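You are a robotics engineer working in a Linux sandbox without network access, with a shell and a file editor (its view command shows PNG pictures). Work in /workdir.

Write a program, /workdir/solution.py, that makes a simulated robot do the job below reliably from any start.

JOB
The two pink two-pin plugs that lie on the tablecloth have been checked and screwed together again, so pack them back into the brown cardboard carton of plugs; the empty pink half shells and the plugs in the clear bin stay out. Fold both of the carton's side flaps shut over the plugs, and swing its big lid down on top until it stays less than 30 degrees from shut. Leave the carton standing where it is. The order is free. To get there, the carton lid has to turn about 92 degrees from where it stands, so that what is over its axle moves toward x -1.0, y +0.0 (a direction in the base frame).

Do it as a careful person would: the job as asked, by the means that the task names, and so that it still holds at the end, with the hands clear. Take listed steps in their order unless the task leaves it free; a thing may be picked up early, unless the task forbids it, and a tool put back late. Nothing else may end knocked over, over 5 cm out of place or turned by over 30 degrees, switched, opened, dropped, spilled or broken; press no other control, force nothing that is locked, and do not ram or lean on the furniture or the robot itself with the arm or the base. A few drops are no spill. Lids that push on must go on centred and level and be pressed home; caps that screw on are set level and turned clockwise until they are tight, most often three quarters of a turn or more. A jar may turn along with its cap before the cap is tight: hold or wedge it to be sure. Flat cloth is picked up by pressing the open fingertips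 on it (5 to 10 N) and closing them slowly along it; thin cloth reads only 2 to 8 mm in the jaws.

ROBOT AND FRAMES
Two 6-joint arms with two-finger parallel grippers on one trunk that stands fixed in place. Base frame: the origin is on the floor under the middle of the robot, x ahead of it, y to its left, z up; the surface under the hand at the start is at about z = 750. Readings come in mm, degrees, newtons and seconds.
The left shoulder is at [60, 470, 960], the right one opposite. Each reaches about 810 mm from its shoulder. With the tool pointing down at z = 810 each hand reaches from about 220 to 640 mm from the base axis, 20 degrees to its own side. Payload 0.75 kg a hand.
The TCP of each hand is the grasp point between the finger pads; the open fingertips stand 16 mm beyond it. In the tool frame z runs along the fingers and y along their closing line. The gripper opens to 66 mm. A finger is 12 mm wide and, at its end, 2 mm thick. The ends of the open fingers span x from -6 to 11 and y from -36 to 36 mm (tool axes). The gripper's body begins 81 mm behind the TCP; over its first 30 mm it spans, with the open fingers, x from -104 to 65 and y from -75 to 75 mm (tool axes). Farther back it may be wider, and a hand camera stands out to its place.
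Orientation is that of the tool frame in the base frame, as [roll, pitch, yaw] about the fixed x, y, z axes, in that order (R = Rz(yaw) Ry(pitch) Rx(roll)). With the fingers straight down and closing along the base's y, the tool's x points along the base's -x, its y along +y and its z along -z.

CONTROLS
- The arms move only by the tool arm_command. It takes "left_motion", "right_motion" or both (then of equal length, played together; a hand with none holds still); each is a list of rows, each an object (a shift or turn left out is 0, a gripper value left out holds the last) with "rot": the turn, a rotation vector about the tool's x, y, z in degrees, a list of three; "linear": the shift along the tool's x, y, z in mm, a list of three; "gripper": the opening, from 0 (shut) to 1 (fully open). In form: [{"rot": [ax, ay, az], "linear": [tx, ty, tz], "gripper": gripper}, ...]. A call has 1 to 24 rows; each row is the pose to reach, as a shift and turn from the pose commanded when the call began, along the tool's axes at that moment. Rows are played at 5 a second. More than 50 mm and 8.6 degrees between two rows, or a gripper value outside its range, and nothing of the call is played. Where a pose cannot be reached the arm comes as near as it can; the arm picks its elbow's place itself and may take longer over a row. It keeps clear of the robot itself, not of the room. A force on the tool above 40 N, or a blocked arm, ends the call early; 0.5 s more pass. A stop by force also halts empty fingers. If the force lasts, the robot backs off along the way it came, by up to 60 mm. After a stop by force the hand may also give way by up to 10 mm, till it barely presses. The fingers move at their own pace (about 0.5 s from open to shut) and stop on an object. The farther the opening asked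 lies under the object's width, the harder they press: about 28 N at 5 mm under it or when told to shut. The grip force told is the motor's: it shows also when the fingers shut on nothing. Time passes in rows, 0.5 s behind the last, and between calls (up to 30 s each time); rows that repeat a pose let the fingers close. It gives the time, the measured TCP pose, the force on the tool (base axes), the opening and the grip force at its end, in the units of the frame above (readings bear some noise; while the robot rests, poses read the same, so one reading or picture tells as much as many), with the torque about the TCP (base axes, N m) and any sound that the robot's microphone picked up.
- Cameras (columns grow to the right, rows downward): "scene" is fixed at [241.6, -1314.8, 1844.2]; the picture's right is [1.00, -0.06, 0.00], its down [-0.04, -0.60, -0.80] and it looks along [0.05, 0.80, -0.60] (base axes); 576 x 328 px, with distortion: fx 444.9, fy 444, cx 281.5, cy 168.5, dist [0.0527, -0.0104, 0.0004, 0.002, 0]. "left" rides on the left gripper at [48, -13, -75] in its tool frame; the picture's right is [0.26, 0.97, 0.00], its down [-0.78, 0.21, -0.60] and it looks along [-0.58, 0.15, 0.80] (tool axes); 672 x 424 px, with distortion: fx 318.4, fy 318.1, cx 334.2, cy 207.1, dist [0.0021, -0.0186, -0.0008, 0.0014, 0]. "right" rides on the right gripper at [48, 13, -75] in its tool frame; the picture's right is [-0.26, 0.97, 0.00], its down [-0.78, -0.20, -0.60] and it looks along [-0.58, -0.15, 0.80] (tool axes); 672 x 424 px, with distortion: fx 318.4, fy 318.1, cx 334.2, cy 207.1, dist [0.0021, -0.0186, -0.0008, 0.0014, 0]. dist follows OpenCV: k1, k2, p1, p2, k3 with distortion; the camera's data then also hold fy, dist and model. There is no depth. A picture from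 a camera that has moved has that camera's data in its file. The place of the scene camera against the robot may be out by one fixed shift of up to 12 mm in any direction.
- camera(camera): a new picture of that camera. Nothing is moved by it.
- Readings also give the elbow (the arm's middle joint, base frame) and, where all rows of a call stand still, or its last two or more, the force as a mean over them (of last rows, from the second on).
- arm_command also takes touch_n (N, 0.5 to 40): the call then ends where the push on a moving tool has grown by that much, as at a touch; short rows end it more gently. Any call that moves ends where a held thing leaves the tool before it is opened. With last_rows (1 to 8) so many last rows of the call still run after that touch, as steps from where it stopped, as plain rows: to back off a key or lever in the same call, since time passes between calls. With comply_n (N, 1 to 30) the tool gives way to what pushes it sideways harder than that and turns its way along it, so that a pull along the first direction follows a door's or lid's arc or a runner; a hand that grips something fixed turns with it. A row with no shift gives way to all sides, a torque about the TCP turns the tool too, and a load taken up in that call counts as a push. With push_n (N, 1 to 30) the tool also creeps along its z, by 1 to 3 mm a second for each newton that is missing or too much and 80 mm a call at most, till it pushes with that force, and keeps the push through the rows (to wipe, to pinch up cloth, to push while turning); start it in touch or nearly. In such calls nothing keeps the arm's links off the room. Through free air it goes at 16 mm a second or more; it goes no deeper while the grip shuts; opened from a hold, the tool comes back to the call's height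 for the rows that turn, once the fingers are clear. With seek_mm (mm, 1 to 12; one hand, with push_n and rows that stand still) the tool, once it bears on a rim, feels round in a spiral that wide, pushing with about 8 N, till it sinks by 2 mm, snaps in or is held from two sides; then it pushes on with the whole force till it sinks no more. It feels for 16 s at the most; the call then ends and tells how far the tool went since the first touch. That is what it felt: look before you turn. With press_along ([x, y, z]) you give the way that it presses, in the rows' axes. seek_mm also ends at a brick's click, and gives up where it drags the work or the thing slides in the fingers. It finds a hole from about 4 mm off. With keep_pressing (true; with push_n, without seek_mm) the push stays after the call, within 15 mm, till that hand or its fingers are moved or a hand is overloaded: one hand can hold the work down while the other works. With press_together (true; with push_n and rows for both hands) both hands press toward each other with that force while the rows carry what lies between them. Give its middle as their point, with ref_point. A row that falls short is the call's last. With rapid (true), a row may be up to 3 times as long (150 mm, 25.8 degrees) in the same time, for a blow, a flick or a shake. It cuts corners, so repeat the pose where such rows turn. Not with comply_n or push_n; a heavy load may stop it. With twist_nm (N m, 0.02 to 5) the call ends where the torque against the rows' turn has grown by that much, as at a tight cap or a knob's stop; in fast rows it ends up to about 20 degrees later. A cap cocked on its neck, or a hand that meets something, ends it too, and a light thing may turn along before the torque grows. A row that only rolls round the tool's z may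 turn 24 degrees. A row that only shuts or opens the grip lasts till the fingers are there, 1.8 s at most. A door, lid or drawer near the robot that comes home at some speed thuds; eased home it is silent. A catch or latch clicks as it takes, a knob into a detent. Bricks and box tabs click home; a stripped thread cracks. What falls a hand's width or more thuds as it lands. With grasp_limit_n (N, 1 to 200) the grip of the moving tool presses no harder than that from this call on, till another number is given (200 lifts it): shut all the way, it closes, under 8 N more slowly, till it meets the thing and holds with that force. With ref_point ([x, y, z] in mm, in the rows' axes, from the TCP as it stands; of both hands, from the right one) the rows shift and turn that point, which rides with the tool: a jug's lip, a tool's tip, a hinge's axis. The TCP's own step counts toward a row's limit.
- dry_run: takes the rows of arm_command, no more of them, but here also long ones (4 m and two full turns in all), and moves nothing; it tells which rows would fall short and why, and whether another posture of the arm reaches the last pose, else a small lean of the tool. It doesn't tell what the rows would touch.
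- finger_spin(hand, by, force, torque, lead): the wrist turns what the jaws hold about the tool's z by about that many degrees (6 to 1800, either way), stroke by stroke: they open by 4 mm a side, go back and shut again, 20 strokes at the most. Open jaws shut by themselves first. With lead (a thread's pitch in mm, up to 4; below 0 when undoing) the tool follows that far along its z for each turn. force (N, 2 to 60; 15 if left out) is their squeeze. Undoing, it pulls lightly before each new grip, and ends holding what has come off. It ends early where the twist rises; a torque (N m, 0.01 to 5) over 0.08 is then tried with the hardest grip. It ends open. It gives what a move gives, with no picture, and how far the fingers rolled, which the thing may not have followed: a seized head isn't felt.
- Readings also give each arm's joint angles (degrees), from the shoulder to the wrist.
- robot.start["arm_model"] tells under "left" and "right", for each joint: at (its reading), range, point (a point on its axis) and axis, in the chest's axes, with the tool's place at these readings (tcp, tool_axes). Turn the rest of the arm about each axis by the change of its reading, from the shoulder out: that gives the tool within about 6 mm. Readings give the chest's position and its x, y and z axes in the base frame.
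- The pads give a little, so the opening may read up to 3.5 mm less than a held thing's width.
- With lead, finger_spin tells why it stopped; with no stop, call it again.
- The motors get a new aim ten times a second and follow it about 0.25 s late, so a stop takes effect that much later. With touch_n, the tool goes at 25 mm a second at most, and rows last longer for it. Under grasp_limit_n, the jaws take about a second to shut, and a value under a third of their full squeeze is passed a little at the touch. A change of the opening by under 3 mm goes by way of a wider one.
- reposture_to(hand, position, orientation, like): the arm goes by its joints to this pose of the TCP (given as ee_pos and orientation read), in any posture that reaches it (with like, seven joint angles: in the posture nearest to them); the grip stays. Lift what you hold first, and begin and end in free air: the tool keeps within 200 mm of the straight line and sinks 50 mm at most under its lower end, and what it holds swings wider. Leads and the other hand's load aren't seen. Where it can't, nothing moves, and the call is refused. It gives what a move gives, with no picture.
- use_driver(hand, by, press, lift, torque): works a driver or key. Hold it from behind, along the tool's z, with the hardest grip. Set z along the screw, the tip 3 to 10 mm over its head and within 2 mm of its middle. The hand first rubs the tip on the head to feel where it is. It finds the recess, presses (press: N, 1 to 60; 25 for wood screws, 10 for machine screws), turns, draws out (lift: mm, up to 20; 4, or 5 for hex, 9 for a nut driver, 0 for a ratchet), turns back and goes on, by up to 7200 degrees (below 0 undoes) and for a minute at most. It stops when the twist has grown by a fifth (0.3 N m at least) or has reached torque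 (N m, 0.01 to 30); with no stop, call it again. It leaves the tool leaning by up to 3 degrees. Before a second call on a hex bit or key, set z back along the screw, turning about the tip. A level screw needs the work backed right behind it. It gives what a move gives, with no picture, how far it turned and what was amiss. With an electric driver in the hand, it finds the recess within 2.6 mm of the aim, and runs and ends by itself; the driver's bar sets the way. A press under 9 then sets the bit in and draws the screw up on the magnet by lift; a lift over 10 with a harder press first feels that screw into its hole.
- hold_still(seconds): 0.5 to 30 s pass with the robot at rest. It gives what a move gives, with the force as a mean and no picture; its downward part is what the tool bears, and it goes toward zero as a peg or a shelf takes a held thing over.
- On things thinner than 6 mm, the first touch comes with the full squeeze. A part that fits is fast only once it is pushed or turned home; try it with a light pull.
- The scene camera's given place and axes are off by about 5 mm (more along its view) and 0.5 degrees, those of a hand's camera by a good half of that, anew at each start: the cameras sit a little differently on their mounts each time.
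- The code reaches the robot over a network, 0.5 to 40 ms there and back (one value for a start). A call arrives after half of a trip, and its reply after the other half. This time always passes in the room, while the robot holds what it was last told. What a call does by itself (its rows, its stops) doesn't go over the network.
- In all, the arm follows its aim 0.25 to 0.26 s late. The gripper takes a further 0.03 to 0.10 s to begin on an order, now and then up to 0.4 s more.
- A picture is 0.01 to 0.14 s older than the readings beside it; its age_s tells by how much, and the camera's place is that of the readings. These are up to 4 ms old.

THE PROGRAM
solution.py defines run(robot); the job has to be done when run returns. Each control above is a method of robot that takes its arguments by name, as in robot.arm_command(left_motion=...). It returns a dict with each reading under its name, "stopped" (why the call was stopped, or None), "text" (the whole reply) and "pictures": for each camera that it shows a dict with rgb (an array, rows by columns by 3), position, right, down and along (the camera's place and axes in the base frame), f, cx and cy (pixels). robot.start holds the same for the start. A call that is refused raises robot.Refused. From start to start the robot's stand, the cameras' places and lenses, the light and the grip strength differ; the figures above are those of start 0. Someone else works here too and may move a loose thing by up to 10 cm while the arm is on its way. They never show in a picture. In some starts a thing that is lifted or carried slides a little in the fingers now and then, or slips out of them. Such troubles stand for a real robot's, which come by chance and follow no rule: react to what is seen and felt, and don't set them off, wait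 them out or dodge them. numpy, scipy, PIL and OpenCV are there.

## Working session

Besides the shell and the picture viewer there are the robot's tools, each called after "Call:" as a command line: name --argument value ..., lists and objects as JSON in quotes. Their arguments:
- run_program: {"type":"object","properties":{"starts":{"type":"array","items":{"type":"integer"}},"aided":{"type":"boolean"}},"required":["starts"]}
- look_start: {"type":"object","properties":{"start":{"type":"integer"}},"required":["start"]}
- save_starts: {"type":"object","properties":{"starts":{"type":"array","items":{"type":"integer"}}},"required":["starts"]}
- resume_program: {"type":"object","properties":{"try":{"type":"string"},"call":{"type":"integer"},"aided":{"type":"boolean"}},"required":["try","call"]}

Start 0 reads:
clock: 0.0
left_ee_pos: [282.8, 65.6, 1103.0]
left_orientation: [179.3, -0.4, 179.9]
left_force: [-0.3, 0.8, -1.2]
left_torque: [-0.03, -0.01, -0.01]
left_finger_gap: 66.0
left_grip_force: 0.0
left_joint angles: [61.1, 24.9, 0.0, 46.6, 0.1, 109.4, 61.1]
left_elbow: [145.8, 312.6, 1207.4]
right_ee_pos: [292.7, -199.4, 1105.1]
right_orientation: [-179.6, -0.4, -180.0]
right_force: [0.4, 0.0, 0.9]
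right_torque: [-0.02, 0.05, -0.01]
right_finger_gap: 65.7
right_grip_force: 0.1
right_joint angles: [49.3, 0.6, 0.0, 80.7, 0.0, 99.3, 49.2]
right_elbow: [101.1, -421.1, 1261.5]
chest position: [0.1, -0.1, 959.9]
chest axes: [[1.0, -0.0002, 0.0], [0.0002, 1.0, 0.0], [0.0, 0.0, 1.0]]
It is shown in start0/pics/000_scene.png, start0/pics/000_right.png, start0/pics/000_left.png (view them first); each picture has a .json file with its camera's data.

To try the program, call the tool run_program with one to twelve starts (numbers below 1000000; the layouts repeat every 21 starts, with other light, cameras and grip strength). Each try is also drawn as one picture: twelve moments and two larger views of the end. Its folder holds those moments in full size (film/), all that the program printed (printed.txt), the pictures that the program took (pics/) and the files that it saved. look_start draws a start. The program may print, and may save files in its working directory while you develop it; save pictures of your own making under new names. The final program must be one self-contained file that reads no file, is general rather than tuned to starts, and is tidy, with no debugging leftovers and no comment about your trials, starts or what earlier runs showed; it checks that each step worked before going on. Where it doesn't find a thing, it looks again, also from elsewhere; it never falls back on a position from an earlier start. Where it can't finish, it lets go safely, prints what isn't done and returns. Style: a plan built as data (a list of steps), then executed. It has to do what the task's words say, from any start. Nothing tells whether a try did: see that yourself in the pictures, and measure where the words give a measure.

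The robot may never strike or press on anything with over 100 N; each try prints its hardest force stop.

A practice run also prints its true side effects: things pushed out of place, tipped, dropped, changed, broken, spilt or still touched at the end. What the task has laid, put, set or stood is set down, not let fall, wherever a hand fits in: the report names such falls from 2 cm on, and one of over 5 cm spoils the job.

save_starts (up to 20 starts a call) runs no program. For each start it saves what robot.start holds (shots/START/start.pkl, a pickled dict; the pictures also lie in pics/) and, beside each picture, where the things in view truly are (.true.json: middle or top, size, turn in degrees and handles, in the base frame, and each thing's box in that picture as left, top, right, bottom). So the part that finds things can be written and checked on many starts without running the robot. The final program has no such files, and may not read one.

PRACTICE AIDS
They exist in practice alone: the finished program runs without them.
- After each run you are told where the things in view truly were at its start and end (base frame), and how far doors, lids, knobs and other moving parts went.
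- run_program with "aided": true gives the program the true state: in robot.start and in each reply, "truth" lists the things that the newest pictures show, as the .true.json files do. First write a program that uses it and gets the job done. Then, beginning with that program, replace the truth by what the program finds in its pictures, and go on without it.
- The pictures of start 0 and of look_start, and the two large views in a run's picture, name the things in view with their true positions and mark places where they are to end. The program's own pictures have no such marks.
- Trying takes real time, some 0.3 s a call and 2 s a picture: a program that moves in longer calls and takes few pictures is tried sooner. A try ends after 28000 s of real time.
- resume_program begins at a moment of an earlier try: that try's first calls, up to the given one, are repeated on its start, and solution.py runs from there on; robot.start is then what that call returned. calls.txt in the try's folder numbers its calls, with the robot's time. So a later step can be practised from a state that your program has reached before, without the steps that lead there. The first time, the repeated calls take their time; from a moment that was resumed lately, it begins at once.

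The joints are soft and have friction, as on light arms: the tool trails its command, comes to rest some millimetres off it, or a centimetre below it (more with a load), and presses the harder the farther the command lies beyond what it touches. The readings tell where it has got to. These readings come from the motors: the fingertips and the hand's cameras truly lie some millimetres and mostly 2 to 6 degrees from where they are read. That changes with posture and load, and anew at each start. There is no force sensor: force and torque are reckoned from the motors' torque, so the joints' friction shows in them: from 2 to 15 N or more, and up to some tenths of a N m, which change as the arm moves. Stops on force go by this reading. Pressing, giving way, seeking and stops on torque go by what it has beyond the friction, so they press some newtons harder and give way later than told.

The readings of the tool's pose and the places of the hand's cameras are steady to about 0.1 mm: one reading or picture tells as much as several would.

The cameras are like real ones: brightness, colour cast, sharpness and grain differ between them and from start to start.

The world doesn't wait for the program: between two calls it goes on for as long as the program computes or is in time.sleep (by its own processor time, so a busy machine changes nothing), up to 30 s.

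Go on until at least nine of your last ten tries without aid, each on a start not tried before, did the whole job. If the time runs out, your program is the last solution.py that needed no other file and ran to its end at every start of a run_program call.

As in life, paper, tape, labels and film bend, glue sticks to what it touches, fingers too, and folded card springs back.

```bash
cd /workdir; ls -laR . | head -60; cat start0/pics/*.json; nproc; free -g; python3 -V; pip list 2>/dev/null
```

```text
.:
total 16
drwxr-xr-x  4 agent agent 4096 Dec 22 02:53 .
drwxr-xr-x 22 root  root  4096 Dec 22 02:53 ..
drwxr-xr-x  2 agent agent 4096 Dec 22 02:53 pics
drwxr-xr-x  3 agent agent 4096 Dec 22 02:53 start0

./pics:
total 8
drwxr-xr-x 2 agent agent 4096 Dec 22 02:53 .
drwxr-xr-x 4 agent agent 4096 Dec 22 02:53 ..

./start0:
total 12
drwxr-xr-x 3 agent agent 4096 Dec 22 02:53 .
drwxr-xr-x 4 agent agent 4096 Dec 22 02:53 ..
drwxr-xr-x 2 agent agent 4096 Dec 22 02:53 pics

./start0/pics:
total 1132
drwxr-xr-x 2 agent agent   4096 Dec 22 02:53 .
drwxr-xr-x 3 agent agent   4096 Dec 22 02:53 ..
-rw-r--r-- 1 agent agent    274 Jan  1  1970 000_left.json
-rw-r--r-- 1 agent agent 409688 Jan  1  1970 000_left.png
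-rw-r--r-- 1 agent agent    278 Jan  1  1970 000_right.json
-rw-r--r-- 1 agent agent 434813 Jan  1  1970 000_right.png
-rw-r--r-- 1 agent agent    275 Jan  1  1970 000_scene.json
-rw-r--r-- 1 agent agent 283401 Jan  1  1970 000_scene.png
{"position": [236.0, 50.8, 1176.6], "right": [-0.2546, 0.9669, 0.0141], "down": [0.7799, 0.1968, 0.5942], "along": [0.5717, 0.1622, -0.8043], "f": 318.4, "cx": 334.2, "cy": 207.1, "fy": 318.1, "dist": [0.0021, -0.0186, -0.0008, 0.0014, 0], "model": "radial", "age_s": 0.078}{"position": [244.5, -185.4, 1179.9], "right": [0.2556, 0.9668, -0.0087], "down": [0.7791, -0.2006, 0.5939], "along": [0.5724, -0.1586, -0.8044], "f": 318.4, "cx": 334.2, "cy": 207.1, "fy": 318.1, "dist": [0.0021, -0.0186, -0.0008, 0.0014, 0], "model": "radial", "age_s": 0.069}{"position": [241.6, -1314.8, 1844.2], "right": [0.9983, -0.0588, 0.0], "down": [-0.0354, -0.6018, -0.7979], "along": [0.0469, 0.7965, -0.6028], "f": 444.9, "cx": 281.5, "cy": 168.5, "fy": 444.0, "dist": [0.0527, -0.0104, 0.0004, 0.002, 0], "model": "radial", "age_s": 0.091}2
               total        used        free      shared  buff/cache   available
Mem:               3           0           3           0           0           3
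Swap:              0           0           0
Python 3.13.15
```

View /workdir/start0/pics/000_scene.png

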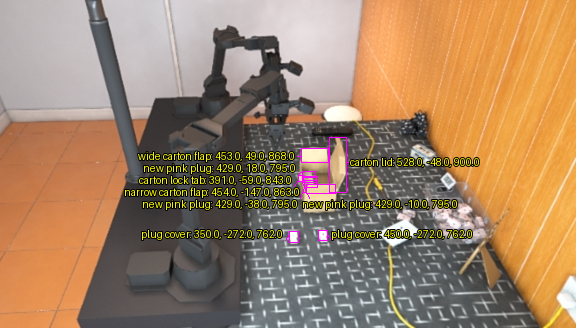

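View /workdir/start0/pics/000_right.png

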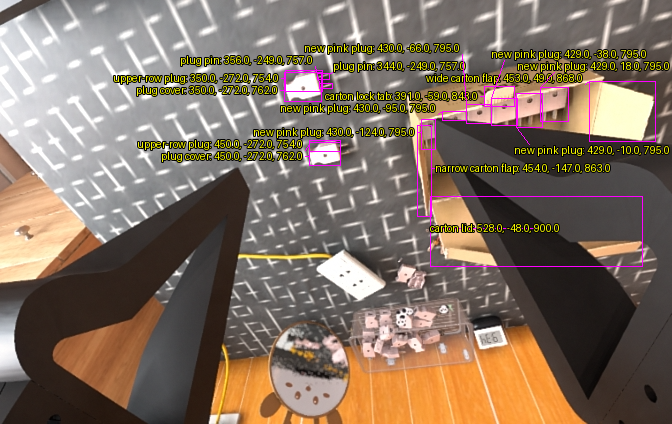

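View /workdir/start0/pics/000_left.png

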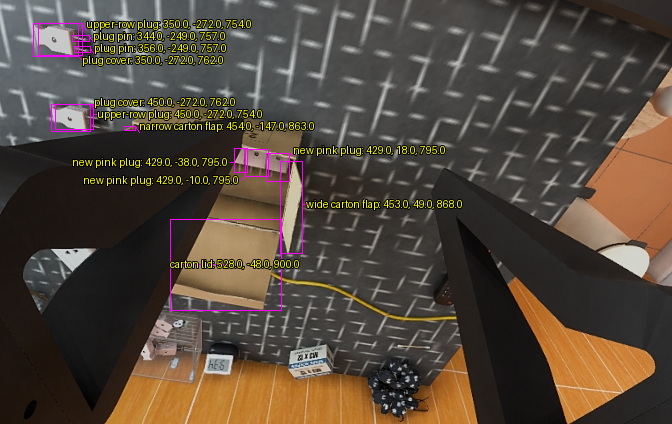

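Call:
save_starts --starts '[0,1,2,3,4,5,6,7,8,9,10,11,12,13,14,15,16,17,18,19]'

```text
shots/0: start.pkl, pics/000_scene.true.json, pics/000_right.true.json, pics/000_left.true.json
shots/1: start.pkl, pics/000_scene.true.json, pics/000_right.true.json, pics/000_left.true.json
shots/2: start.pkl, pics/000_scene.true.json, pics/000_right.true.json, pics/000_left.true.json
shots/3: start.pkl, pics/000_scene.true.json, pics/000_right.true.json, pics/000_left.true.json
shots/4: start.pkl, pics/000_scene.true.json, pics/000_right.true.json, pics/000_left.true.json
shots/5: start.pkl, pics/000_scene.true.json, pics/000_right.true.json, pics/000_left.true.json
shots/6: start.pkl, pics/000_scene.true.json, pics/000_right.true.json, pics/000_left.true.json
shots/7: start.pkl, pics/000_scene.true.json, pics/000_right.true.json, pics/000_left.true.json
shots/8: start.pkl, pics/000_scene.true.json, pics/000_right.true.json, pics/000_left.true.json
shots/9: start.pkl, pics/000_scene.true.json, pics/000_right.true.json, pics/000_left.true.json
shots/10: start.pkl, pics/000_scene.true.json, pics/000_right.true.json, pics/000_left.true.json
shots/11: start.pkl, pics/000_scene.true.json, pics/000_right.true.json, pics/000_left.true.json
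shots/12: start.pkl, pics/000_scene.true.json, pics/000_right.true.json, pics/000_left.true.json
shots/13: start.pkl, pics/000_scene.true.json, pics/000_right.true.json, pics/000_left.true.json
shots/14: start.pkl, pics/000_scene.true.json, pics/000_right.true.json, pics/000_left.true.json
shots/15: start.pkl, pics/000_scene.true.json, pics/000_right.true.json, pics/000_left.true.json
shots/16: start.pkl, pics/000_scene.true.json, pics/000_right.true.json, pics/000_left.true.json
shots/17: start.pkl, pics/000_scene.true.json, pics/000_right.true.json, pics/000_left.true.json
shots/18: start.pkl, pics/000_scene.true.json, pics/000_right.true.json, pics/000_left.true.json
shots/19: start.pkl, pics/000_scene.true.json, pics/000_right.true.json, pics/000_left.true.json
```

```bash
cd /workdir; ls -R shots/0; cat shots/0/pics/000_scene.true.json; echo; cat shots/0/pics/000_right.true.json; echo; python3 -c "
import pickle,pprint
s=pickle.load(open('shots/0/start.pkl','rb'))
for k,v in s.items():
    if k=='pictures':
        for c,p in v.items(): print(c,{a:(b if a!='rgb' else b.shape) for a,b in p.items()})
    else: print(k, v)
"
```

```text
shots/0:
pics
start.pkl

shots/0/pics:
000_left.json
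000_left.png
000_left.true.json
000_right.json
000_right.png
000_right.true.json
000_scene.json
000_scene.png
000_scene.true.json
{"time_s": 0.0, "things": [{"name": "upper-row plug", "centre": [450.0, -272.0, 754.0], "size": [28.0, 43.0, 8.0], "yaw": 0.0, "tilt": 0, "foot_top_z": [750.0, 758.0]}, {"name": "upper-row plug", "centre": [350.0, -272.0, 754.0], "size": [28.0, 43.0, 8.0], "yaw": 0.0, "tilt": 0, "foot_top_z": [750.0, 758.0]}, {"name": "narrow carton flap", "centre": [454.0, -147.0, 863.0], "moves": "turns", "axis": [1.0, 0.0, 0.0], "pivot": [400.0, -142.0, 842.0], "now": 103.2, "shut_open": [0.0, 120.0], "box": [306, 184, 335, 193]}, {"name": "wide carton flap", "centre": [453.0, 49.0, 868.0], "moves": "turns", "axis": [-1.0, 0.0, 0.0], "pivot": [400.0, 41.0, 842.0], "now": 105.4, "shut_open": [0.0, 120.0], "box": [301, 148, 328, 162]}, {"name": "carton lid", "centre": [528.0, -48.0, 900.0], "handles": [[542.0, -50.0, 945.0]], "moves": "turns", "axis": [0.0, 1.0, 0.0], "pivot": [510.0, -50.0, 843.0], "now": 106.6, "shut_open": [0.0, 150.0], "box": [329, 137, 346, 192]}, {"name": "carton lock tab", "centre": [391.0, -59.0, 843.0], "moves": "turns", "axis": [0.0, -1.0, 0.0], "pivot": [399.0, -50.0, 840.0], "now": 165.1, "shut_open": [0.0, 120.0], "box": [298, 175, 303, 181]}, {"name": "new pink plug", "centre": [430.0, -124.0, 795.0], "size": [28.0, 58.0, 16.0], "yaw": -90.0, "tilt": 0, "foot_top_z": [787.0, 803.0]}, {"name": "new pink plug", "centre": [429.0, 18.0, 795.0], "size": [28.0, 58.0, 16.0], "yaw": -90.0, "tilt": 0, "foot_top_z": [787.0, 803.0], "box": [302, 171, 315, 177]}, {"name": "new pink plug", "centre": [429.0, -10.0, 795.0], "size": [28.0, 58.0, 16.0], "yaw": -90.0, "tilt": 0, "foot_top_z": [787.0, 803.0], "box": [302, 176, 317, 182]}, {"name":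 "new pink plug", "centre": [430.0, -95.0, 795.0], "size": [28.0, 58.0, 16.0], "yaw": -90.0, "tilt": 0, "foot_top_z": [787.0, 803.0]}, {"name": "plug cover", "centre": [350.0, -272.0, 762.0], "size": [28.0, 43.0, 8.0], "yaw": 0.0, "tilt": 0, "foot_top_z": [758.0, 766.0], "box": [289, 231, 298, 242]}, {"name": "plug pin", "centre": [344.0, -249.0, 757.0], "size": [6.0, 29.0, 9.0], "yaw": 0.0, "tilt": 1, "foot_top_z": [752.0, 761.0]}, {"name": "plug pin", "centre": [356.0, -249.0, 757.0], "size": [6.0, 29.0, 9.0], "yaw": 0.0, "tilt": 1, "foot_top_z": [752.0, 761.0]}, {"name": "new pink plug", "centre": [429.0, -38.0, 795.0], "size": [28.0, 58.0, 16.0], "yaw": -90.0, "tilt": 0, "foot_top_z": [787.0, 803.0], "box": [304, 180, 317, 187]}, {"name": "new pink plug", "centre": [430.0, -66.0, 795.0], "size": [28.0, 58.0, 16.0], "yaw": -90.0, "tilt": 0, "foot_top_z": [787.0, 803.0]}, {"name": "plug cover", "centre": [450.0, -272.0, 762.0], "size": [28.0, 43.0, 8.0], "yaw": 0.0, "tilt": 0, "foot_top_z": [758.0, 766.0], "box": [318, 230, 327, 240]}]}
{"time_s": 0.0, "things": [{"name": "upper-row plug", "centre": [450.0, -272.0, 754.0], "size": [28.0, 43.0, 8.0], "yaw": 0.0, "tilt": 0, "foot_top_z": [750.0, 758.0], "box": [309, 140, 340, 151]}, {"name": "upper-row plug", "centre": [350.0, -272.0, 754.0], "size": [28.0, 43.0, 8.0], "yaw": 0.0, "tilt": 0, "foot_top_z": [750.0, 758.0], "box": [285, 70, 322, 91]}, {"name": "narrow carton flap", "centre": [454.0, -147.0, 863.0], "moves": "turns", "axis": [1.0, 0.0, 0.0], "pivot": [400.0, -142.0, 842.0], "now": 103.2, "shut_open": [0.0, 120.0], "box": [417, 125, 431, 216]}, {"name": "wide carton flap", "centre": [453.0, 49.0, 868.0], "moves": "turns", "axis": [-1.0, 0.0, 0.0], "pivot": [400.0, 41.0, 842.0], "now": 105.4, "shut_open": [0.0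, 120.0], "box": [589, 81, 655, 141]}, {"name": "carton lid", "centre": [528.0, -48.0, 900.0], "handles": [[542.0, -50.0, 945.0]], "moves": "turns", "axis": [0.0, 1.0, 0.0], "pivot": [510.0, -50.0, 843.0], "now": 106.6, "shut_open": [0.0, 150.0], "box": [430, 196, 642, 266]}, {"name": "carton lock tab", "centre": [391.0, -59.0, 843.0], "moves": "turns", "axis": [0.0, -1.0, 0.0], "pivot": [399.0, -50.0, 840.0], "now": 165.1, "shut_open": [0.0, 120.0], "box": [484, 86, 514, 106]}, {"name": "new pink plug", "centre": [430.0, -124.0, 795.0], "size": [28.0, 58.0, 16.0], "yaw": -90.0, "tilt": 0, "foot_top_z": [787.0, 803.0], "box": [421, 119, 435, 149]}, {"name": "new pink plug", "centre": [429.0, 18.0, 795.0], "size": [28.0, 58.0, 16.0], "yaw": -90.0, "tilt": 0, "foot_top_z": [787.0, 803.0], "box": [540, 87, 568, 121]}, {"name": "new pink plug", "centre": [429.0, -10.0, 795.0], "size": [28.0, 58.0, 16.0], "yaw": -90.0, "tilt": 0, "foot_top_z": [787.0, 803.0], "box": [516, 93, 542, 127]}, {"name": "new pink plug", "centre": [430.0, -95.0, 795.0], "size": [28.0, 58.0, 16.0], "yaw": -90.0, "tilt": 0, "foot_top_z": [787.0, 803.0], "box": [442, 111, 466, 120]}, {"name": "plug cover", "centre": [350.0, -272.0, 762.0], "size": [28.0, 43.0, 8.0], "yaw": 0.0, "tilt": 0, "foot_top_z": [758.0, 766.0], "box": [284, 72, 321, 101]}, {"name": "plug pin", "centre": [344.0, -249.0, 757.0], "size": [6.0, 29.0, 9.0], "yaw": 0.0, "tilt": 1, "foot_top_z": [752.0, 761.0], "box": [317, 73, 329, 79]}, {"name": "plug pin", "centre": [356.0, -249.0, 757.0], "size": [6.0, 29.0, 9.0], "yaw": 0.0, "tilt": 1, "foot_top_z": [752.0, 761.0], "box": [319, 83, 332, 88]}, {"name": "new pink plug", "centre": [429.0, -38.0, 795.0], "size": [28.0, 58.0, 16.0], "yaw": -90.0, "tilt": 0, "foot_top_z": [787.0, 803.0],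 "box": [491, 98, 517, 125]}, {"name": "new pink plug", "centre": [430.0, -66.0, 795.0], "size": [28.0, 58.0, 16.0], "yaw": -90.0, "tilt": 0, "foot_top_z": [787.0, 803.0], "box": [466, 104, 491, 123]}, {"name": "plug cover", "centre": [450.0, -272.0, 762.0], "size": [28.0, 43.0, 8.0], "yaw": 0.0, "tilt": 0, "foot_top_z": [758.0, 766.0], "box": [309, 142, 340, 165]}]}
stopped None
text clock: 0.0
left_ee_pos: [282.8, 65.6, 1103.0]
left_orientation: [179.3, -0.4, 179.9]
left_force: [-0.3, 0.8, -1.2]
left_torque: [-0.03, -0.01, -0.01]
left_finger_gap: 66.0
left_grip_force: 0.0
left_joint angles: [61.1, 24.9, 0.0, 46.6, 0.1, 109.4, 61.1]
left_elbow: [145.8, 312.6, 1207.4]
right_ee_pos: [292.7, -199.4, 1105.1]
right_orientation: [-179.6, -0.4, -180.0]
right_force: [0.4, 0.0, 0.9]
right_torque: [-0.02, 0.05, -0.01]
right_finger_gap: 65.7
right_grip_force: 0.1
right_joint angles: [49.3, 0.6, 0.0, 80.7, 0.0, 99.3, 49.2]
right_elbow: [101.1, -421.1, 1261.5]
chest position: [0.1, -0.1, 959.9]
chest axes: [[1.0, -0.0002, 0.0], [0.0002, 1.0, 0.0], [0.0, 0.0, 1.0]]
clock 0.0
left_ee_pos [282.8, 65.6, 1103.0]
left_orientation [179.3, -0.4, 179.9]
left_force [-0.3, 0.8, -1.2]
left_torque [-0.03, -0.01, -0.01]
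left_finger_gap 66.0
left_grip_force 0.0
left_joint angles [61.1, 24.9, 0.0, 46.6, 0.1, 109.4, 61.1]
left_elbow [145.8, 312.6, 1207.4]
right_ee_pos [292.7, -199.4, 1105.1]
right_orientation [-179.6, -0.4, -180.0]
right_force [0.4, 0.0, 0.9]
right_torque [-0.02, 0.05, -0.01]
right_finger_gap 65.7
right_grip_force 0.1
right_joint angles [49.3, 0.6, 0.0, 80.7, 0.0, 99.3, 49.2]
right_elbow [101.1, -421.1, 1261.5]
chest position [0.1, -0.1, 959.9]
chest axes [[1.0, -0.0002, 0.0], [0.0002, 1.0, 0.0], [0.0, 0.0, 1.0]]
scene {'position': array([  241.6, -1314.8,  1844.2]), 'right': array([ 0.9983, -0.0588,  0.    ]), 'down': array([-0.0354, -0.6018, -0.7979]), 'along': array([ 0.0469,  0.7965, -0.6028]), 'f': 444.9, 'cx': 281.5, 'cy': 168.5, 'fy': 444.0, 'dist': array([ 0.0527, -0.0104,  0.0004,  0.002 ,  0.    ]), 'model': 'radial', 'age_s': 0.091, 'rgb': (328, 576, 3)}
right {'position': array([ 244.5, -185.4, 1179.9]), 'right': array([ 0.2556,  0.9668, -0.0087]), 'down': array([ 0.7791, -0.2006,  0.5939]), 'along': array([ 0.5724, -0.1586, -0.8044]), 'f': 318.4, 'cx': 334.2, 'cy': 207.1, 'fy': 318.1, 'dist': array([ 0.0021, -0.0186, -0.0008,  0.0014,  0.    ]), 'model': 'radial', 'age_s': 0.069, 'rgb': (424, 672, 3)}
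left {'position': array([ 236. ,   50.8, 1176.6]), 'right': array([-0.2546,  0.9669,  0.0141]), 'down': array([0.7799, 0.1968, 0.5942]), 'along': array([ 0.5717,  0.1622, -0.8043]), 'f': 318.4, 'cx': 334.2, 'cy': 207.1, 'fy': 318.1, 'dist': array([ 0.0021, -0.0186, -0.0008,  0.0014,  0.    ]), 'model': 'radial', 'age_s': 0.078, 'rgb': (424, 672, 3)}
arm_model {'left': {'at': [61.14, 24.86, 0.0, 46.59, 0.09, 109.4, 61.06], 'range': [[-175.0, 175.0], [-104.0, 70.0], [0.0, 0.0], [2.0, 178.0], [-175.0, 175.0], [-105.0, 126.0], [-175.0, 175.0]], 'point': [[60.0, 470.0, -48.1], [60.0, 470.0, 0.0], [60.0, 470.0, 0.0], [147.0, 312.2, 247.2], [238.5, 146.2, 310.8], [284.3, 63.1, 342.6], [283.4, 64.4, 237.9]], 'axis': [[0.0, 0.0, -1.0], [0.8758, 0.4827, 0.0], [0.0, 0.0, 0.0], [0.8758, 0.4827, 0.0], [-0.4576, 0.8303, -0.3181], [0.876, 0.4823, -0.0014], [0.0084, -0.0123, 0.9999]], 'slides': [False, False, False, False, False, False, False], 'tcp': [282.7, 65.6, 142.9], 'tool_axes': [[-1.0, 0.0011, 0.0076], [0.0011, 0.9999, 0.0123], [-0.0076, 0.0123, -0.9999]]}, 'right': {'at': [49.27, 0.58, 0.0, 80.72, 0.03, 99.31, 49.21], 'range': [[-175.0, 175.0], [-104.0, 70.0], [0.0, 0.0], [2.0, 178.0], [-175.0, 175.0], [-105.0, 126.0], [-175.0, 175.0]], 'point': [[60.0, -470.0, -48.0], [60.0, -470.0, 0.0], [60.0, -470.0, 0.0], [100.8, -422.6, 299.4], [229.9, -272.7, 329.6], [294.4, -197.8, 344.7], [293.6, -198.7, 240.0]], 'axis': [[0.0, 0.0, 1.0], [-0.7578, 0.6525, 0.0], [0.0, 0.0, 0.0], [-0.7578, 0.6525, 0.0], [0.645, 0.7491, 0.1512], [-0.7578, 0.6525, 0.0006], [-0.0074, -0.0077, -0.9999]], 'slides': [False, False, False, False, False, False, False], 'tcp': [293.0, -199.4, 145.0], 'tool_axes': [[-1.0, -0.0004, 0.0066], [-0.0004, 1.0, -0.0077], [-0.0066, -0.0077, -0.9999]]}}
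```

Call:
save_starts --starts '[20]'

```text
shots/20: start.pkl, pics/000_scene.true.json, pics/000_right.true.json, pics/000_left.true.json
```

```bash
cd /workdir; cat > lst.py <<'E'
import json,pickle
for i in range(21):
    s=pickle.load(open(f'shots/{i}/start.pkl','rb'))
    th={}
    for c in ['scene','right','left']:
        for t in json.load(open(f'shots/{i}/pics/000_{c}.true.json'))['things']:
            th[(t['name'],tuple(t['centre']))]=t
    print('==',i,s['left_ee_pos'],s['right_ee_pos'],s['left_orientation'],s['right_orientation'],s['chest position'], s['pictures']['scene']['position'])
    for k in sorted(th):
        t=th[k]
        if 'pin' in t['name'] and 'pink' not in t['name']: continue
        if 'cover' in t['name']: continue
        if 'new pink' in t['name']: continue
        print('  ',t['name'],t['centre'],t.get('yaw',''),t.get('tilt',''),t.get('pivot',''),t.get('axis',''),t.get('now',''))
    print('  new',[(t['centre'],t['yaw']) for k,t in sorted(th.items()) if 'new pink' in k[0]])
E
python3 lst.py
```

```text
== 0 [282.8, 65.6, 1103.0] [292.7, -199.4, 1105.1] [179.3, -0.4, 179.9] [-179.6, -0.4, -180.0] [0.1, -0.1, 959.9] [  241.6 -1314.8  1844.2]
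   carton lid [528.0, -48.0, 900.0]   [510.0, -50.0, 843.0] [0.0, 1.0, 0.0] 106.6
   carton lock tab [391.0, -59.0, 843.0]   [399.0, -50.0, 840.0] [0.0, -1.0, 0.0] 165.1
   narrow carton flap [454.0, -147.0, 863.0]   [400.0, -142.0, 842.0] [1.0, 0.0, 0.0] 103.2
   upper-row plug [350.0, -272.0, 754.0] 0.0 0   
   upper-row plug [450.0, -272.0, 754.0] 0.0 0   
   wide carton flap [453.0, 49.0, 868.0]   [400.0, 41.0, 842.0] [-1.0, 0.0, 0.0] 105.4
  new [([429.0, -38.0, 795.0], -90.0), ([429.0, -10.0, 795.0], -90.0), ([429.0, 18.0, 795.0], -90.0), ([430.0, -124.0, 795.0], -90.0), ([430.0, -95.0, 795.0], -90.0), ([430.0, -66.0, 795.0], -90.0)]
== 1 [267.2, 113.4, 1104.2] [306.1, -178.0, 1137.3] [179.3, -0.3, 179.9] [-179.5, -0.4, -179.9] [0.0, -0.1, 960.1] [ -35.6 -940.  1510.2]
   cardboard divider [453.0, -1.0, 786.0] -90.0 0   
   carton lid [528.0, 2.0, 900.0]   [510.0, 0.0, 843.0] [0.0, 1.0, 0.0] 106.6
   carton lock tab [391.0, -9.0, 843.0]   [399.0, 0.0, 840.0] [0.0, -1.0, 0.0] 165.1
   narrow carton flap [454.0, -97.0, 863.0]   [400.0, -92.0, 842.0] [1.0, 0.0, 0.0] 103.2
   upper-row plug [350.0, -222.0, 754.0] 0.0 0   
   upper-row plug [450.0, -222.0, 754.0] 0.0 0   
   wide carton flap [453.0, 99.0, 868.0]   [400.0, 91.0, 842.0] [-1.0, 0.0, 0.0] 105.4
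  new [([429.0, 12.0, 795.0], -90.0), ([429.0, 40.0, 795.0], -90.0), ([429.0, 68.0, 795.0], -90.0), ([430.0, -74.0, 795.0], -90.0), ([430.0, -45.0, 795.0], -90.0), ([430.0, -16.0, 795.0], -90.0)]
== 2 [263.2, 122.7, 1104.5] [275.9, -89.7, 1103.4] [179.4, -0.3, 180.0] [-179.4, -0.4, 180.0] [-0.0, 0.0, 959.9] [-143.3  503.2 1198.5]
   cardboard divider [453.0, 49.0, 786.0] -90.0 0   
   carton lid [528.0, 53.0, 900.0]   [510.0, 50.0, 843.0] [0.0, 1.0, 0.0] 106.6
   carton lock tab [391.0, 41.0, 843.0]   [399.0, 50.0, 840.0] [0.0, -1.0, 0.0] 165.1
   narrow carton flap [454.0, -47.0, 863.0]   [400.0, -41.0, 842.0] [1.0, 0.0, 0.0] 103.2
   upper-row plug [350.0, -172.0, 754.0] 0.0 0   
   upper-row plug [450.0, -172.0, 754.0] 0.0 0   
   wide carton flap [453.0, 149.0, 868.0]   [400.0, 142.0, 842.0] [-1.0, 0.0, 0.0] 105.4
  new [([429.0, 62.0, 795.0], -90.0), ([429.0, 90.0, 795.0], -90.0), ([429.0, 118.0, 795.0], -90.0), ([430.0, -24.0, 795.0], -90.0), ([430.0, 5.0, 795.0], -90.0), ([430.0, 34.0, 795.0], -90.0)]
== 3 [282.7, 67.4, 1103.3] [334.2, -252.4, 1104.9] [179.3, -0.4, -180.0] [-179.6, -0.3, -179.9] [0.2, 0.1, 959.9] [ -58.8 -958.6 1539.9]
   carton lid [528.0, -47.0, 900.0]   [510.0, -50.0, 843.0] [0.0, 1.0, 0.0] 106.6
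   carton lock tab [391.0, -59.0, 843.0]   [399.0, -50.0, 840.0] [0.0, -1.0, 0.0] 165.1
   narrow carton flap [454.0, -147.0, 863.0]   [400.0, -141.0, 842.0] [1.0, 0.0, 0.0] 103.2
   upper-row plug [350.0, -272.0, 754.0] 0.0 0   
   upper-row plug [450.0, -272.0, 754.0] 0.0 0   
   wide carton flap [453.0, 49.0, 868.0]   [400.0, 42.0, 842.0] [-1.0, 0.0, 0.0] 105.4
  new [([429.0, -38.0, 795.0], -90.0), ([429.0, -10.0, 795.0], -90.0), ([429.0, 18.0, 795.0], -90.0), ([430.0, -124.0, 795.0], -90.0), ([430.0, -95.0, 795.0], -90.0), ([430.0, -66.0, 795.0], -90.0)]
== 4 [280.4, 76.1, 1103.4] [301.0, -187.2, 1104.3] [179.3, -0.3, 179.9] [-179.5, -0.4, -179.9] [-0.1, -0.1, 960.1] [ 193.  -788.7 1085.8]
   cardboard divider [453.0, -1.0, 786.0] -90.0 0   
   carton lid [528.0, 2.0, 900.0]   [510.0, 0.0, 843.0] [0.0, 1.0, 0.0] 106.6
   carton lock tab [391.0, -9.0, 843.0]   [399.0, 0.0, 840.0] [0.0, -1.0, 0.0] 165.1
   narrow carton flap [454.0, -97.0, 863.0]   [400.0, -92.0, 842.0] [1.0, 0.0, 0.0] 103.2
   upper-row plug [350.0, -222.0, 754.0] 0.0 0   
   upper-row plug [450.0, -222.0, 754.0] 0.0 0   
   wide carton flap [453.0, 99.0, 868.0]   [400.0, 91.0, 842.0] [-1.0, 0.0, 0.0] 105.4
  new [([429.0, 12.0, 795.0], -90.0), ([429.0, 40.0, 795.0], -90.0), ([429.0, 68.0, 795.0], -90.0), ([430.0, -74.0, 795.0], -90.0), ([430.0, -45.0, 795.0], -90.0), ([430.0, -16.0, 795.0], -90.0)]
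== 5 [270.8, 105.2, 1104.3] [265.0, -117.8, 1104.0] [179.4, -0.2, 179.9] [-179.4, -0.2, 180.0] [-0.1, 0.0, 960.0] [-181.8 -499.  1221.6]
   cardboard divider [453.0, 49.0, 786.0] -90.0 0   
   carton lid [528.0, 52.0, 900.0]   [510.0, 50.0, 843.0] [0.0, 1.0, 0.0] 106.6
   carton lock tab [391.0, 41.0, 843.0]   [399.0, 50.0, 840.0] [0.0, -1.0, 0.0] 165.1
   narrow carton flap [454.0, -47.0, 863.0]   [400.0, -42.0, 842.0] [1.0, 0.0, 0.0] 103.2
   upper-row plug [350.0, -172.0, 754.0] 0.0 0   
   upper-row plug [450.0, -172.0, 754.0] 0.0 0   
   wide carton flap [453.0, 149.0, 868.0]   [400.0, 141.0, 842.0] [-1.0, 0.0, 0.0] 105.4
  new [([429.0, 62.0, 795.0], -90.0), ([429.0, 90.0, 795.0], -90.0), ([429.0, 118.0, 795.0], -90.0), ([430.0, -24.0, 795.0], -90.0), ([430.0, 5.0, 795.0], -90.0), ([430.0, 34.0, 795.0], -90.0)]Traceback (most recent call last):
  File "/workdir/lst.py", line 7, in <module>
    th[(t['name'],tuple(t['centre']))]=t
                        ~^^^^^^^^^^
KeyError: 'centre'
```

```bash
cd /workdir; mkdir -p v; cat > mont.py <<'E'
import sys,cv2,numpy as np
def mont(ims,cols,scale=1):
    h=max(i.shape[0] for i in ims);w=max(i.shape[1] for i in ims)
    rows=(len(ims)+cols-1)//cols
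    M=np.zeros((rows*h,cols*w,3),np.uint8)
    for k,i in enumerate(ims):
        M[k//cols*h:k//cols*h+i.shape[0],k%cols*w:k%cols*w+i.shape[1]]=i
    if scale!=1: M=cv2.resize(M,None,fx=scale,fy=scale,interpolation=cv2.INTER_AREA if scale<1 else cv2.INTER_CUBIC)
    return M
if __name__=='__main__':
    out=sys.argv[1];cols=int(sys.argv[2]);sc=float(sys.argv[3])
    ims=[]
    for f in sys.argv[4:]:
        i=cv2.imread(f); cv2.putText(i,f[-32:],(3,14),0,0.45,(0,255,0),1); ims.append(i)
    cv2.imwrite(out,mont(ims,cols,sc))
E
python3 mont.py v/a.png 3 1 shots/{0,1,2,3,4,5,6,7,8,9,10,11}/pics/000_scene.png;python3 mont.py v/b.png 3 1 shots/{0,1,2,3,4,5,6,7,8}/pics/000_right.png
```

```text
(no output)
```

```bash
cd /workdir; sed -i "s/tuple(t\['centre'\]))\]=t/tuple(t.get('centre',t.get('top',[]))))]=t/; s/t\['name'\],t\['centre'\],t.get('yaw'/t['name'],t.get('centre',t),t.get('size',''),t.get('yaw'/" lst.py; python3 lst.py | sed -n '52,400p' | cut -c1-330
```

```text
  new [([429.0, 62.0, 795.0], -90.0), ([429.0, 90.0, 795.0], -90.0), ([429.0, 118.0, 795.0], -90.0), ([430.0, -24.0, 795.0], -90.0), ([430.0, 5.0, 795.0], -90.0), ([430.0, 34.0, 795.0], -90.0)]
== 6 [285.5, 52.1, 1102.3] [332.3, -254.4, 1104.9] [179.2, -0.5, 179.9] [-179.7, -0.5, 180.0] [0.1, 0.1, 960.1] [ 173.1 -799.7 1201.5]
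   carton lid [528.0, -47.0, 900.0]    [510.0, -50.0, 843.0] [0.0, 1.0, 0.0] 106.6
   carton lock tab [391.0, -59.0, 843.0]    [399.0, -50.0, 840.0] [0.0, -1.0, 0.0] 165.1
   narrow carton flap [454.0, -147.0, 863.0]    [400.0, -141.0, 842.0] [1.0, 0.0, 0.0] 103.2
   plug carton {'name': 'plug carton', 'top': [454.0, -50.0, 752.0], 'size': [177.0, 104.0], 'yaw': -90.0} [177.0, 104.0] -90.0    
   upper-row plug [350.0, -272.0, 754.0] [28.0, 43.0, 8.0] 0.0 0   
   upper-row plug [450.0, -272.0, 754.0] [28.0, 43.0, 8.0] 0.0 0   
   wide carton flap [453.0, 49.0, 868.0]    [400.0, 42.0, 842.0] [-1.0, 0.0, 0.0] 105.4
  new [([429.0, -38.0, 795.0], -90.0), ([429.0, -10.0, 795.0], -90.0), ([429.0, 18.0, 795.0], -90.0), ([430.0, -124.0, 795.0], -90.0), ([430.0, -95.0, 795.0], -90.0), ([430.0, -66.0, 795.0], -90.0)]
== 7 [274.6, 95.0, 1125.4] [260.2, -127.1, 1139.4] [179.4, -0.3, 179.9] [-179.6, -0.2, -179.9] [-0.1, -0.2, 959.9] [-211.3 -490.  1259.2]
   cardboard divider [453.0, -1.0, 786.0] [179.0, 106.0, 2.0] -90.0 0   
   carton lid [528.0, 3.0, 900.0]    [510.0, 0.0, 843.0] [0.0, 1.0, 0.0] 106.6
   carton lock tab [391.0, -9.0, 843.0]    [399.0, 0.0, 840.0] [0.0, -1.0, 0.0] 165.1
   narrow carton flap [454.0, -97.0, 863.0]    [400.0, -91.0, 842.0] [1.0, 0.0, 0.0] 103.2
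   plug carton [454.0, 0.0, 796.0] [185.0, 112.0, 92.0] -90.0 0   
   upper-row plug [350.0, -222.0, 754.0] [28.0, 43.0, 8.0] 0.0 0   
   upper-row plug [450.0, -222.0, 754.0] [28.0, 43.0, 8.0] 0.0 0   
   wide carton flap [453.0, 99.0, 868.0]    [400.0, 92.0, 842.0] [-1.0, 0.0, 0.0] 105.4
  new [([429.0, 12.0, 795.0], -90.0), ([429.0, 40.0, 795.0], -90.0), ([429.0, 68.0, 795.0], -90.0), ([430.0, -74.0, 795.0], -90.0), ([430.0, -45.0, 795.0], -90.0), ([430.0, -16.0, 795.0], -90.0)]
== 8 [260.2, 129.0, 1104.4] [271.8, -100.8, 1103.8] [179.4, -0.3, 180.0] [-179.4, -0.3, -179.9] [0.1, -0.1, 959.9] [-444.7  693.9 1260. ]
   cardboard divider [453.0, 49.0, 786.0] [179.0, 106.0, 2.0] -90.0 0   
   carton lid [528.0, 52.0, 900.0]    [510.0, 50.0, 843.0] [0.0, 1.0, 0.0] 106.6
   carton lock tab [391.0, 41.0, 843.0]    [399.0, 50.0, 840.0] [0.0, -1.0, 0.0] 165.1
   narrow carton flap [454.0, -47.0, 863.0]    [400.0, -42.0, 842.0] [1.0, 0.0, 0.0] 103.2
   upper-row plug [350.0, -172.0, 754.0] [28.0, 43.0, 8.0] 0.0 0   
   upper-row plug [450.0, -172.0, 754.0] [28.0, 43.0, 8.0] 0.0 0   
   wide carton flap [453.0, 149.0, 868.0]    [400.0, 141.0, 842.0] [-1.0, 0.0, 0.0] 105.4
  new [([429.0, 62.0, 795.0], -90.0), ([429.0, 90.0, 795.0], -90.0), ([429.0, 118.0, 795.0], -90.0), ([430.0, -24.0, 795.0], -90.0), ([430.0, 5.0, 795.0], -90.0), ([430.0, 34.0, 795.0], -90.0)]
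== 9 [281.9, 68.2, 1103.2] [292.5, -199.8, 1136.2] [179.4, -0.4, 179.9] [-179.8, -0.4, -179.9] [0.1, -0.1, 960.1] [ 218.6 -816.6 1174.5]
   cardboard divider [453.0, -51.0, 786.0] [179.0, 106.0, 2.0] -90.0 0   
   carton lid [528.0, -47.0, 900.0]    [510.0, -50.0, 843.0] [0.0, 1.0, 0.0] 106.6
   carton lock tab [391.0, -59.0, 843.0]    [399.0, -50.0, 840.0] [0.0, -1.0, 0.0] 165.1
   narrow carton flap [454.0, -147.0, 863.0]    [400.0, -141.0, 842.0] [1.0, 0.0, 0.0] 103.2
   plug carton [454.0, -50.0, 796.0] [185.0, 112.0, 92.0] -90.0 0   
   upper-row plug [350.0, -272.0, 754.0] [28.0, 43.0, 8.0] 0.0 0   
   upper-row plug [450.0, -272.0, 754.0] [28.0, 43.0, 8.0] 0.0 0   
   wide carton flap [453.0, 49.0, 868.0]    [400.0, 42.0, 842.0] [-1.0, 0.0, 0.0] 105.4
  new [([429.0, -38.0, 795.0], -90.0), ([429.0, -10.0, 795.0], -90.0), ([429.0, 18.0, 795.0], -90.0), ([430.0, -124.0, 795.0], -90.0), ([430.0, -95.0, 795.0], -90.0), ([430.0, -66.0, 795.0], -90.0)]
== 10 [282.4, 69.3, 1103.5] [303.6, -183.0, 1147.3] [179.3, -0.3, 180.0] [-179.5, -0.2, -179.9] [0.1, -0.0, 960.1] [  805.1 -1023.8  1170.3]
   cardboard divider [453.0, -1.0, 786.0] [179.0, 106.0, 2.0] -90.0 0   
   carton lid [528.0, 2.0, 900.0]    [510.0, 0.0, 843.0] [0.0, 1.0, 0.0] 106.6
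   carton lock tab [391.0, -9.0, 843.0]    [399.0, 0.0, 840.0] [0.0, -1.0, 0.0] 165.1
   narrow carton flap [454.0, -97.0, 863.0]    [400.0, -92.0, 842.0] [1.0, 0.0, 0.0] 103.2
   plug carton [454.0, 0.0, 796.0] [185.0, 112.0, 92.0] -90.0 0   
   upper-row plug [350.0, -222.0, 754.0] [28.0, 43.0, 8.0] 0.0 0   
   upper-row plug [450.0, -222.0, 754.0] [28.0, 43.0, 8.0] 0.0 0   
   wide carton flap [453.0, 99.0, 868.0]    [400.0, 91.0, 842.0] [-1.0, 0.0, 0.0] 105.4
  new [([429.0, 12.0, 795.0], -90.0), ([429.0, 40.0, 795.0], -90.0), ([429.0, 68.0, 795.0], -90.0), ([430.0, -74.0, 795.0], -90.0), ([430.0, -45.0, 795.0], -90.0), ([430.0, -16.0, 795.0], -90.0)]
== 11 [314.0, 164.9, 1104.5] [276.2, -87.9, 1104.1] [179.5, -0.3, 179.9] [-179.4, -0.3, -179.9] [-0.1, -0.1, 960.1] [ -30.4 -842.5 1584.8]
   cardboard divider [453.0, 49.0, 786.0] [179.0, 106.0, 2.0] -90.0 0   
   carton lid [528.0, 53.0, 900.0]    [510.0, 50.0, 843.0] [0.0, 1.0, 0.0] 106.6
   carton lock tab [391.0, 41.0, 843.0]    [399.0, 50.0, 840.0] [0.0, -1.0, 0.0] 165.1
   narrow carton flap [454.0, -47.0, 863.0]    [400.0, -41.0, 842.0] [1.0, 0.0, 0.0] 103.2
   upper-row plug [350.0, -172.0, 754.0] [28.0, 43.0, 8.0] 0.0 0   
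   upper-row plug [450.0, -172.0, 754.0] [28.0, 43.0, 8.0] 0.0 0   
   wide carton flap [453.0, 149.0, 868.0]    [400.0, 142.0, 842.0] [-1.0, 0.0, 0.0] 105.4
  new [([429.0, 62.0, 795.0], -90.0), ([429.0, 90.0, 795.0], -90.0), ([429.0, 118.0, 795.0], -90.0), ([430.0, -24.0, 795.0], -90.0), ([430.0, 5.0, 795.0], -90.0), ([430.0, 34.0, 795.0], -90.0)]
== 12 [285.3, 55.8, 1102.8] [306.0, -177.7, 1104.5] [179.2, -0.4, 180.0] [-179.6, -0.5, -179.9] [-0.0, 0.1, 960.1] [ 102.1 -754.9 1263.5]
   carton lid [528.0, -47.0, 900.0]    [510.0, -50.0, 843.0] [0.0, 1.0, 0.0] 106.6
   carton lock tab [391.0, -59.0, 843.0]    [399.0, -50.0, 840.0] [0.0, -1.0, 0.0] 165.1
   case screw [350.0, -270.0, 758.0] [5.0, 5.0, 15.0] 0.0 0   
   narrow carton flap [454.0, -147.0, 863.0]    [400.0, -141.0, 842.0] [1.0, 0.0, 0.0] 103.2
   upper-row plug [350.0, -272.0, 754.0] [28.0, 43.0, 8.0] 0.0 0   
   upper-row plug [450.0, -272.0, 754.0] [28.0, 43.0, 8.0] 0.0 0   
   wide carton flap [453.0, 49.0, 868.0]    [400.0, 42.0, 842.0] [-1.0, 0.0, 0.0] 105.4
  new [([429.0, -38.0, 795.0], -90.0), ([429.0, -10.0, 795.0], -90.0), ([429.0, 18.0, 795.0], -90.0), ([430.0, -124.0, 795.0], -90.0), ([430.0, -95.0, 795.0], -90.0), ([430.0, -66.0, 795.0], -90.0)]
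== 13 [273.3, 96.6, 1103.7] [263.9, -119.2, 1104.3] [179.5, -0.4, 179.9] [-179.4, -0.3, 180.0] [0.1, 0.0, 960.0] [  361.6 -1144.2  1143.8]
   cardboard divider [453.0, -1.0, 786.0] [179.0, 106.0, 2.0] -90.0 0   
   carton lid [528.0, 2.0, 900.0]    [510.0, 0.0, 843.0] [0.0, 1.0, 0.0] 106.6
   carton lock tab [391.0, -9.0, 843.0]    [399.0, 0.0, 840.0] [0.0, -1.0, 0.0] 165.1
   narrow carton flap [454.0, -97.0, 863.0]    [400.0, -92.0, 842.0] [1.0, 0.0, 0.0] 103.2
   upper-row plug [350.0, -222.0, 754.0] [28.0, 43.0, 8.0] 0.0 0   
   upper-row plug [450.0, -222.0, 754.0] [28.0, 43.0, 8.0] 0.0 0   
   wide carton flap [453.0, 99.0, 868.0]    [400.0, 91.0, 842.0] [-1.0, 0.0, 0.0] 105.4
  new [([429.0, 12.0, 795.0], -90.0), ([429.0, 40.0, 795.0], -90.0), ([429.0, 68.0, 795.0], -90.0), ([430.0, -74.0, 795.0], -90.0), ([430.0, -45.0, 795.0], -90.0), ([430.0, -16.0, 795.0], -90.0)]
== 14 [272.1, 101.4, 1103.7] [266.2, -115.1, 1104.2] [179.4, -0.4, -180.0] [-179.5, -0.2, -180.0] [0.1, 0.0, 960.1] [  73.3 -702.7 1109.4]
   cardboard divider [453.0, 49.0, 786.0] [179.0, 106.0, 2.0] -90.0 0   
   carton lid [528.0, 53.0, 900.0]    [510.0, 50.0, 843.0] [0.0, 1.0, 0.0] 106.6
   carton lock tab [391.0, 41.0, 843.0]    [399.0, 50.0, 840.0] [0.0, -1.0, 0.0] 165.1
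   narrow carton flap [454.0, -47.0, 863.0]    [400.0, -41.0, 842.0] [1.0, 0.0, 0.0] 103.2
   plug carton [454.0, 50.0, 796.0] [185.0, 112.0, 92.0] -90.0 0   
   upper-row plug [350.0, -172.0, 754.0] [28.0, 43.0, 8.0] 0.0 0   
   upper-row plug [450.0, -172.0, 754.0] [28.0, 43.0, 8.0] 0.0 0   
   wide carton flap [453.0, 149.0, 868.0]    [400.0, 142.0, 842.0] [-1.0, 0.0, 0.0] 105.4
  new [([429.0, 62.0, 795.0], -90.0), ([429.0, 90.0, 795.0], -90.0), ([429.0, 118.0, 795.0], -90.0), ([430.0, 5.0, 795.0], -90.0), ([430.0, 34.0, 795.0], -90.0)]
== 15 [269.4, 108.5, 1104.3] [268.9, -108.8, 1104.2] [179.5, -0.3, -180.0] [-179.5, -0.4, -179.9] [0.1, 0.0, 960.0] [  92.  -752.3 1130.6]
   cardboard divider [453.0, -1.0, 786.0] [179.0, 106.0, 2.0] -90.0 0   
   carton lid [528.0, 2.0, 900.0]    [510.0, 0.0, 843.0] [0.0, 1.0, 0.0] 106.6
   carton lock tab [391.0, -9.0, 843.0]    [399.0, 0.0, 840.0] [0.0, -1.0, 0.0] 165.1
   narrow carton flap [454.0, -97.0, 863.0]    [400.0, -92.0, 842.0] [1.0, 0.0, 0.0] 103.2
   upper-row plug [350.0, -222.0, 754.0] [28.0, 43.0, 8.0] 0.0 0   
   upper-row plug [450.0, -222.0, 754.0] [28.0, 43.0, 8.0] 0.0 0   
   wide carton flap [453.0, 99.0, 868.0]    [400.0, 91.0, 842.0] [-1.0, 0.0, 0.0] 105.4
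  new [([429.0, 12.0, 795.0], -90.0), ([429.0, 40.0, 795.0], -90.0), ([429.0, 68.0, 795.0], -90.0), ([430.0, -74.0, 795.0], -90.0), ([430.0, -45.0, 795.0], -90.0), ([430.0, -16.0, 795.0], -90.0)]
== 16 [261.0, 126.2, 1103.7] [266.4, -115.2, 1104.5] [179.5, -0.4, 179.9] [-179.5, -0.3, -179.9] [0.1, 0.0, 960.2] [ 722.  -605.1 1171.7]
   cardboard divider [453.0, 49.0, 786.0] [179.0, 106.0, 2.0] -90.0 0   
   carton lid [528.0, 52.0, 900.0]    [510.0, 50.0, 843.0] [0.0, 1.0, 0.0] 106.6
   carton lock tab [391.0, 41.0, 843.0]    [399.0, 50.0, 840.0] [0.0, -1.0, 0.0] 165.1
   narrow carton flap [454.0, -47.0, 863.0]    [400.0, -42.0, 842.0] [1.0, 0.0, 0.0] 103.2
   plug carton [454.0, 50.0, 796.0] [185.0, 112.0, 92.0] -90.0 0   
   upper-row plug [350.0, -172.0, 754.0] [28.0, 43.0, 8.0] 0.0 0   
   upper-row plug [450.0, -172.0, 754.0] [28.0, 43.0, 8.0] 0.0 0   
   wide carton flap [453.0, 149.0, 868.0]    [400.0, 141.0, 842.0] [-1.0, 0.0, 0.0] 105.4
  new [([429.0, 62.0, 795.0], -90.0), ([429.0, 90.0, 795.0], -90.0), ([429.0, 118.0, 795.0], -90.0), ([430.0, -24.0, 795.0], -90.0), ([430.0, 34.0, 795.0], -90.0)]
== 17 [262.8, 123.6, 1104.2] [278.4, -82.3, 1130.0] [179.4, -0.3, 180.0] [-179.6, -0.4, -179.9] [-0.1, 0.0, 960.1] [  94.6 -659.6 1260.5]
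   cardboard divider [453.0, 49.0, 786.0] [179.0, 106.0, 2.0] -90.0 0   
   carton lid [528.0, 53.0, 900.0]    [510.0, 50.0, 843.0] [0.0, 1.0, 0.0] 106.6
   carton lock tab [391.0, 41.0, 843.0]    [399.0, 50.0, 840.0] [0.0, -1.0, 0.0] 165.1
   narrow carton flap [454.0, -47.0, 863.0]    [400.0, -41.0, 842.0] [1.0, 0.0, 0.0] 103.2
   plug carton [454.0, 50.0, 796.0] [185.0, 112.0, 92.0] -90.0 0   
   upper-row plug [350.0, -172.0, 754.0] [28.0, 43.0, 8.0] 0.0 0   
   upper-row plug [450.0, -172.0, 754.0] [28.0, 43.0, 8.0] 0.0 0   
   wide carton flap [453.0, 149.0, 868.0]    [400.0, 142.0, 842.0] [-1.0, 0.0, 0.0] 105.4
  new [([429.0, 62.0, 795.0], -90.0), ([429.0, 90.0, 795.0], -90.0), ([429.0, 118.0, 795.0], -90.0), ([430.0, -24.0, 795.0], -90.0), ([430.0, 5.0, 795.0], -90.0), ([430.0, 34.0, 795.0], -90.0)]
== 18 [271.8, 102.1, 1103.9] [259.2, -130.2, 1104.2] [179.4, -0.3, 180.0] [-179.5, -0.4, -179.9] [0.2, 0.0, 960.1] [-159.1  521.2 1108.6]
   cardboard divider [453.0, 49.0, 786.0] [179.0, 106.0, 2.0] -90.0 0   
   carton lid [528.0, 52.0, 900.0]    [510.0, 50.0, 843.0] [0.0, 1.0, 0.0] 106.6
   carton lock tab [391.0, 41.0, 843.0]    [399.0, 50.0, 840.0] [0.0, -1.0, 0.0] 165.1
   narrow carton flap [454.0, -47.0, 863.0]    [400.0, -42.0, 842.0] [1.0, 0.0, 0.0] 103.2
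   upper-row plug [350.0, -172.0, 754.0] [28.0, 43.0, 8.0] 0.0 0   
   upper-row plug [450.0, -172.0, 754.0] [28.0, 43.0, 8.0] 0.0 0   
   wide carton flap [453.0, 149.0, 868.0]    [400.0, 141.0, 842.0] [-1.0, 0.0, 0.0] 105.4
  new [([429.0, 62.0, 795.0], -90.0), ([429.0, 90.0, 795.0], -90.0), ([429.0, 118.0, 795.0], -90.0), ([430.0, -24.0, 795.0], -90.0), ([430.0, 5.0, 795.0], -90.0), ([430.0, 34.0, 795.0], -90.0)]
== 19 [270.2, 106.9, 1104.0] [265.3, -118.2, 1104.1] [179.4, -0.3, 180.0] [-179.5, -0.3, -179.9] [-0.2, 0.0, 960.0] [-184.6  504.7 1080.5]
   cardboard divider [453.0, 49.0, 786.0] [179.0, 106.0, 2.0] -90.0 0   
   carton lid [528.0, 52.0, 900.0]    [510.0, 50.0, 843.0] [0.0, 1.0, 0.0] 106.6
   carton lock tab [391.0, 41.0, 843.0]    [399.0, 50.0, 840.0] [0.0, -1.0, 0.0] 165.1
   narrow carton flap [454.0, -47.0, 863.0]    [400.0, -42.0, 842.0] [1.0, 0.0, 0.0] 103.2
   plug carton [454.0, 50.0, 796.0] [185.0, 112.0, 92.0] -90.0 0   
   upper-row plug [350.0, -172.0, 754.0] [28.0, 43.0, 8.0] 0.0 0   
   upper-row plug [450.0, -172.0, 754.0] [28.0, 43.0, 8.0] 0.0 0   
   wide carton flap [453.0, 149.0, 868.0]    [400.0, 141.0, 842.0] [-1.0, 0.0, 0.0] 105.4
  new [([429.0, 62.0, 795.0], -90.0), ([429.0, 90.0, 795.0], -90.0), ([429.0, 118.0, 795.0], -90.0), ([430.0, 34.0, 795.0], -90.0)]
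== 20 [309.5, 171.9, 1105.1] [278.6, -81.2, 1103.7] [179.6, -0.4, 179.9] [-179.3, -0.4, -179.9] [0.2, 0.2, 960.0] [  171.9 -1080.2  1147.5]
   cardboard divider [453.0, 49.0, 786.0] [179.0, 106.0, 2.0] -90.0 0   
   carton lid [528.0, 52.0, 900.0]    [510.0, 50.0, 843.0] [0.0, 1.0, 0.0] 106.6
   carton lock tab [391.0, 41.0, 843.0]    [399.0, 50.0, 840.0] [0.0, -1.0, 0.0] 165.1
   narrow carton flap [454.0, -47.0, 863.0]    [400.0, -42.0, 842.0] [1.0, 0.0, 0.0] 103.2
   upper-row plug [350.0, -172.0, 754.0] [28.0, 43.0, 8.0] 0.0 0   
   upper-row plug [450.0, -172.0, 754.0] [28.0, 43.0, 8.0] 0.0 0   
   wide carton flap [453.0, 149.0, 868.0]    [400.0, 141.0, 842.0] [-1.0, 0.0, 0.0] 105.4
  new [([429.0, 62.0, 795.0], -90.0), ([429.0, 90.0, 795.0], -90.0), ([429.0, 118.0, 795.0], -90.0), ([430.0, -24.0, 795.0], -90.0), ([430.0, 5.0, 795.0], -90.0), ([430.0, 34.0, 795.0], -90.0)]
```

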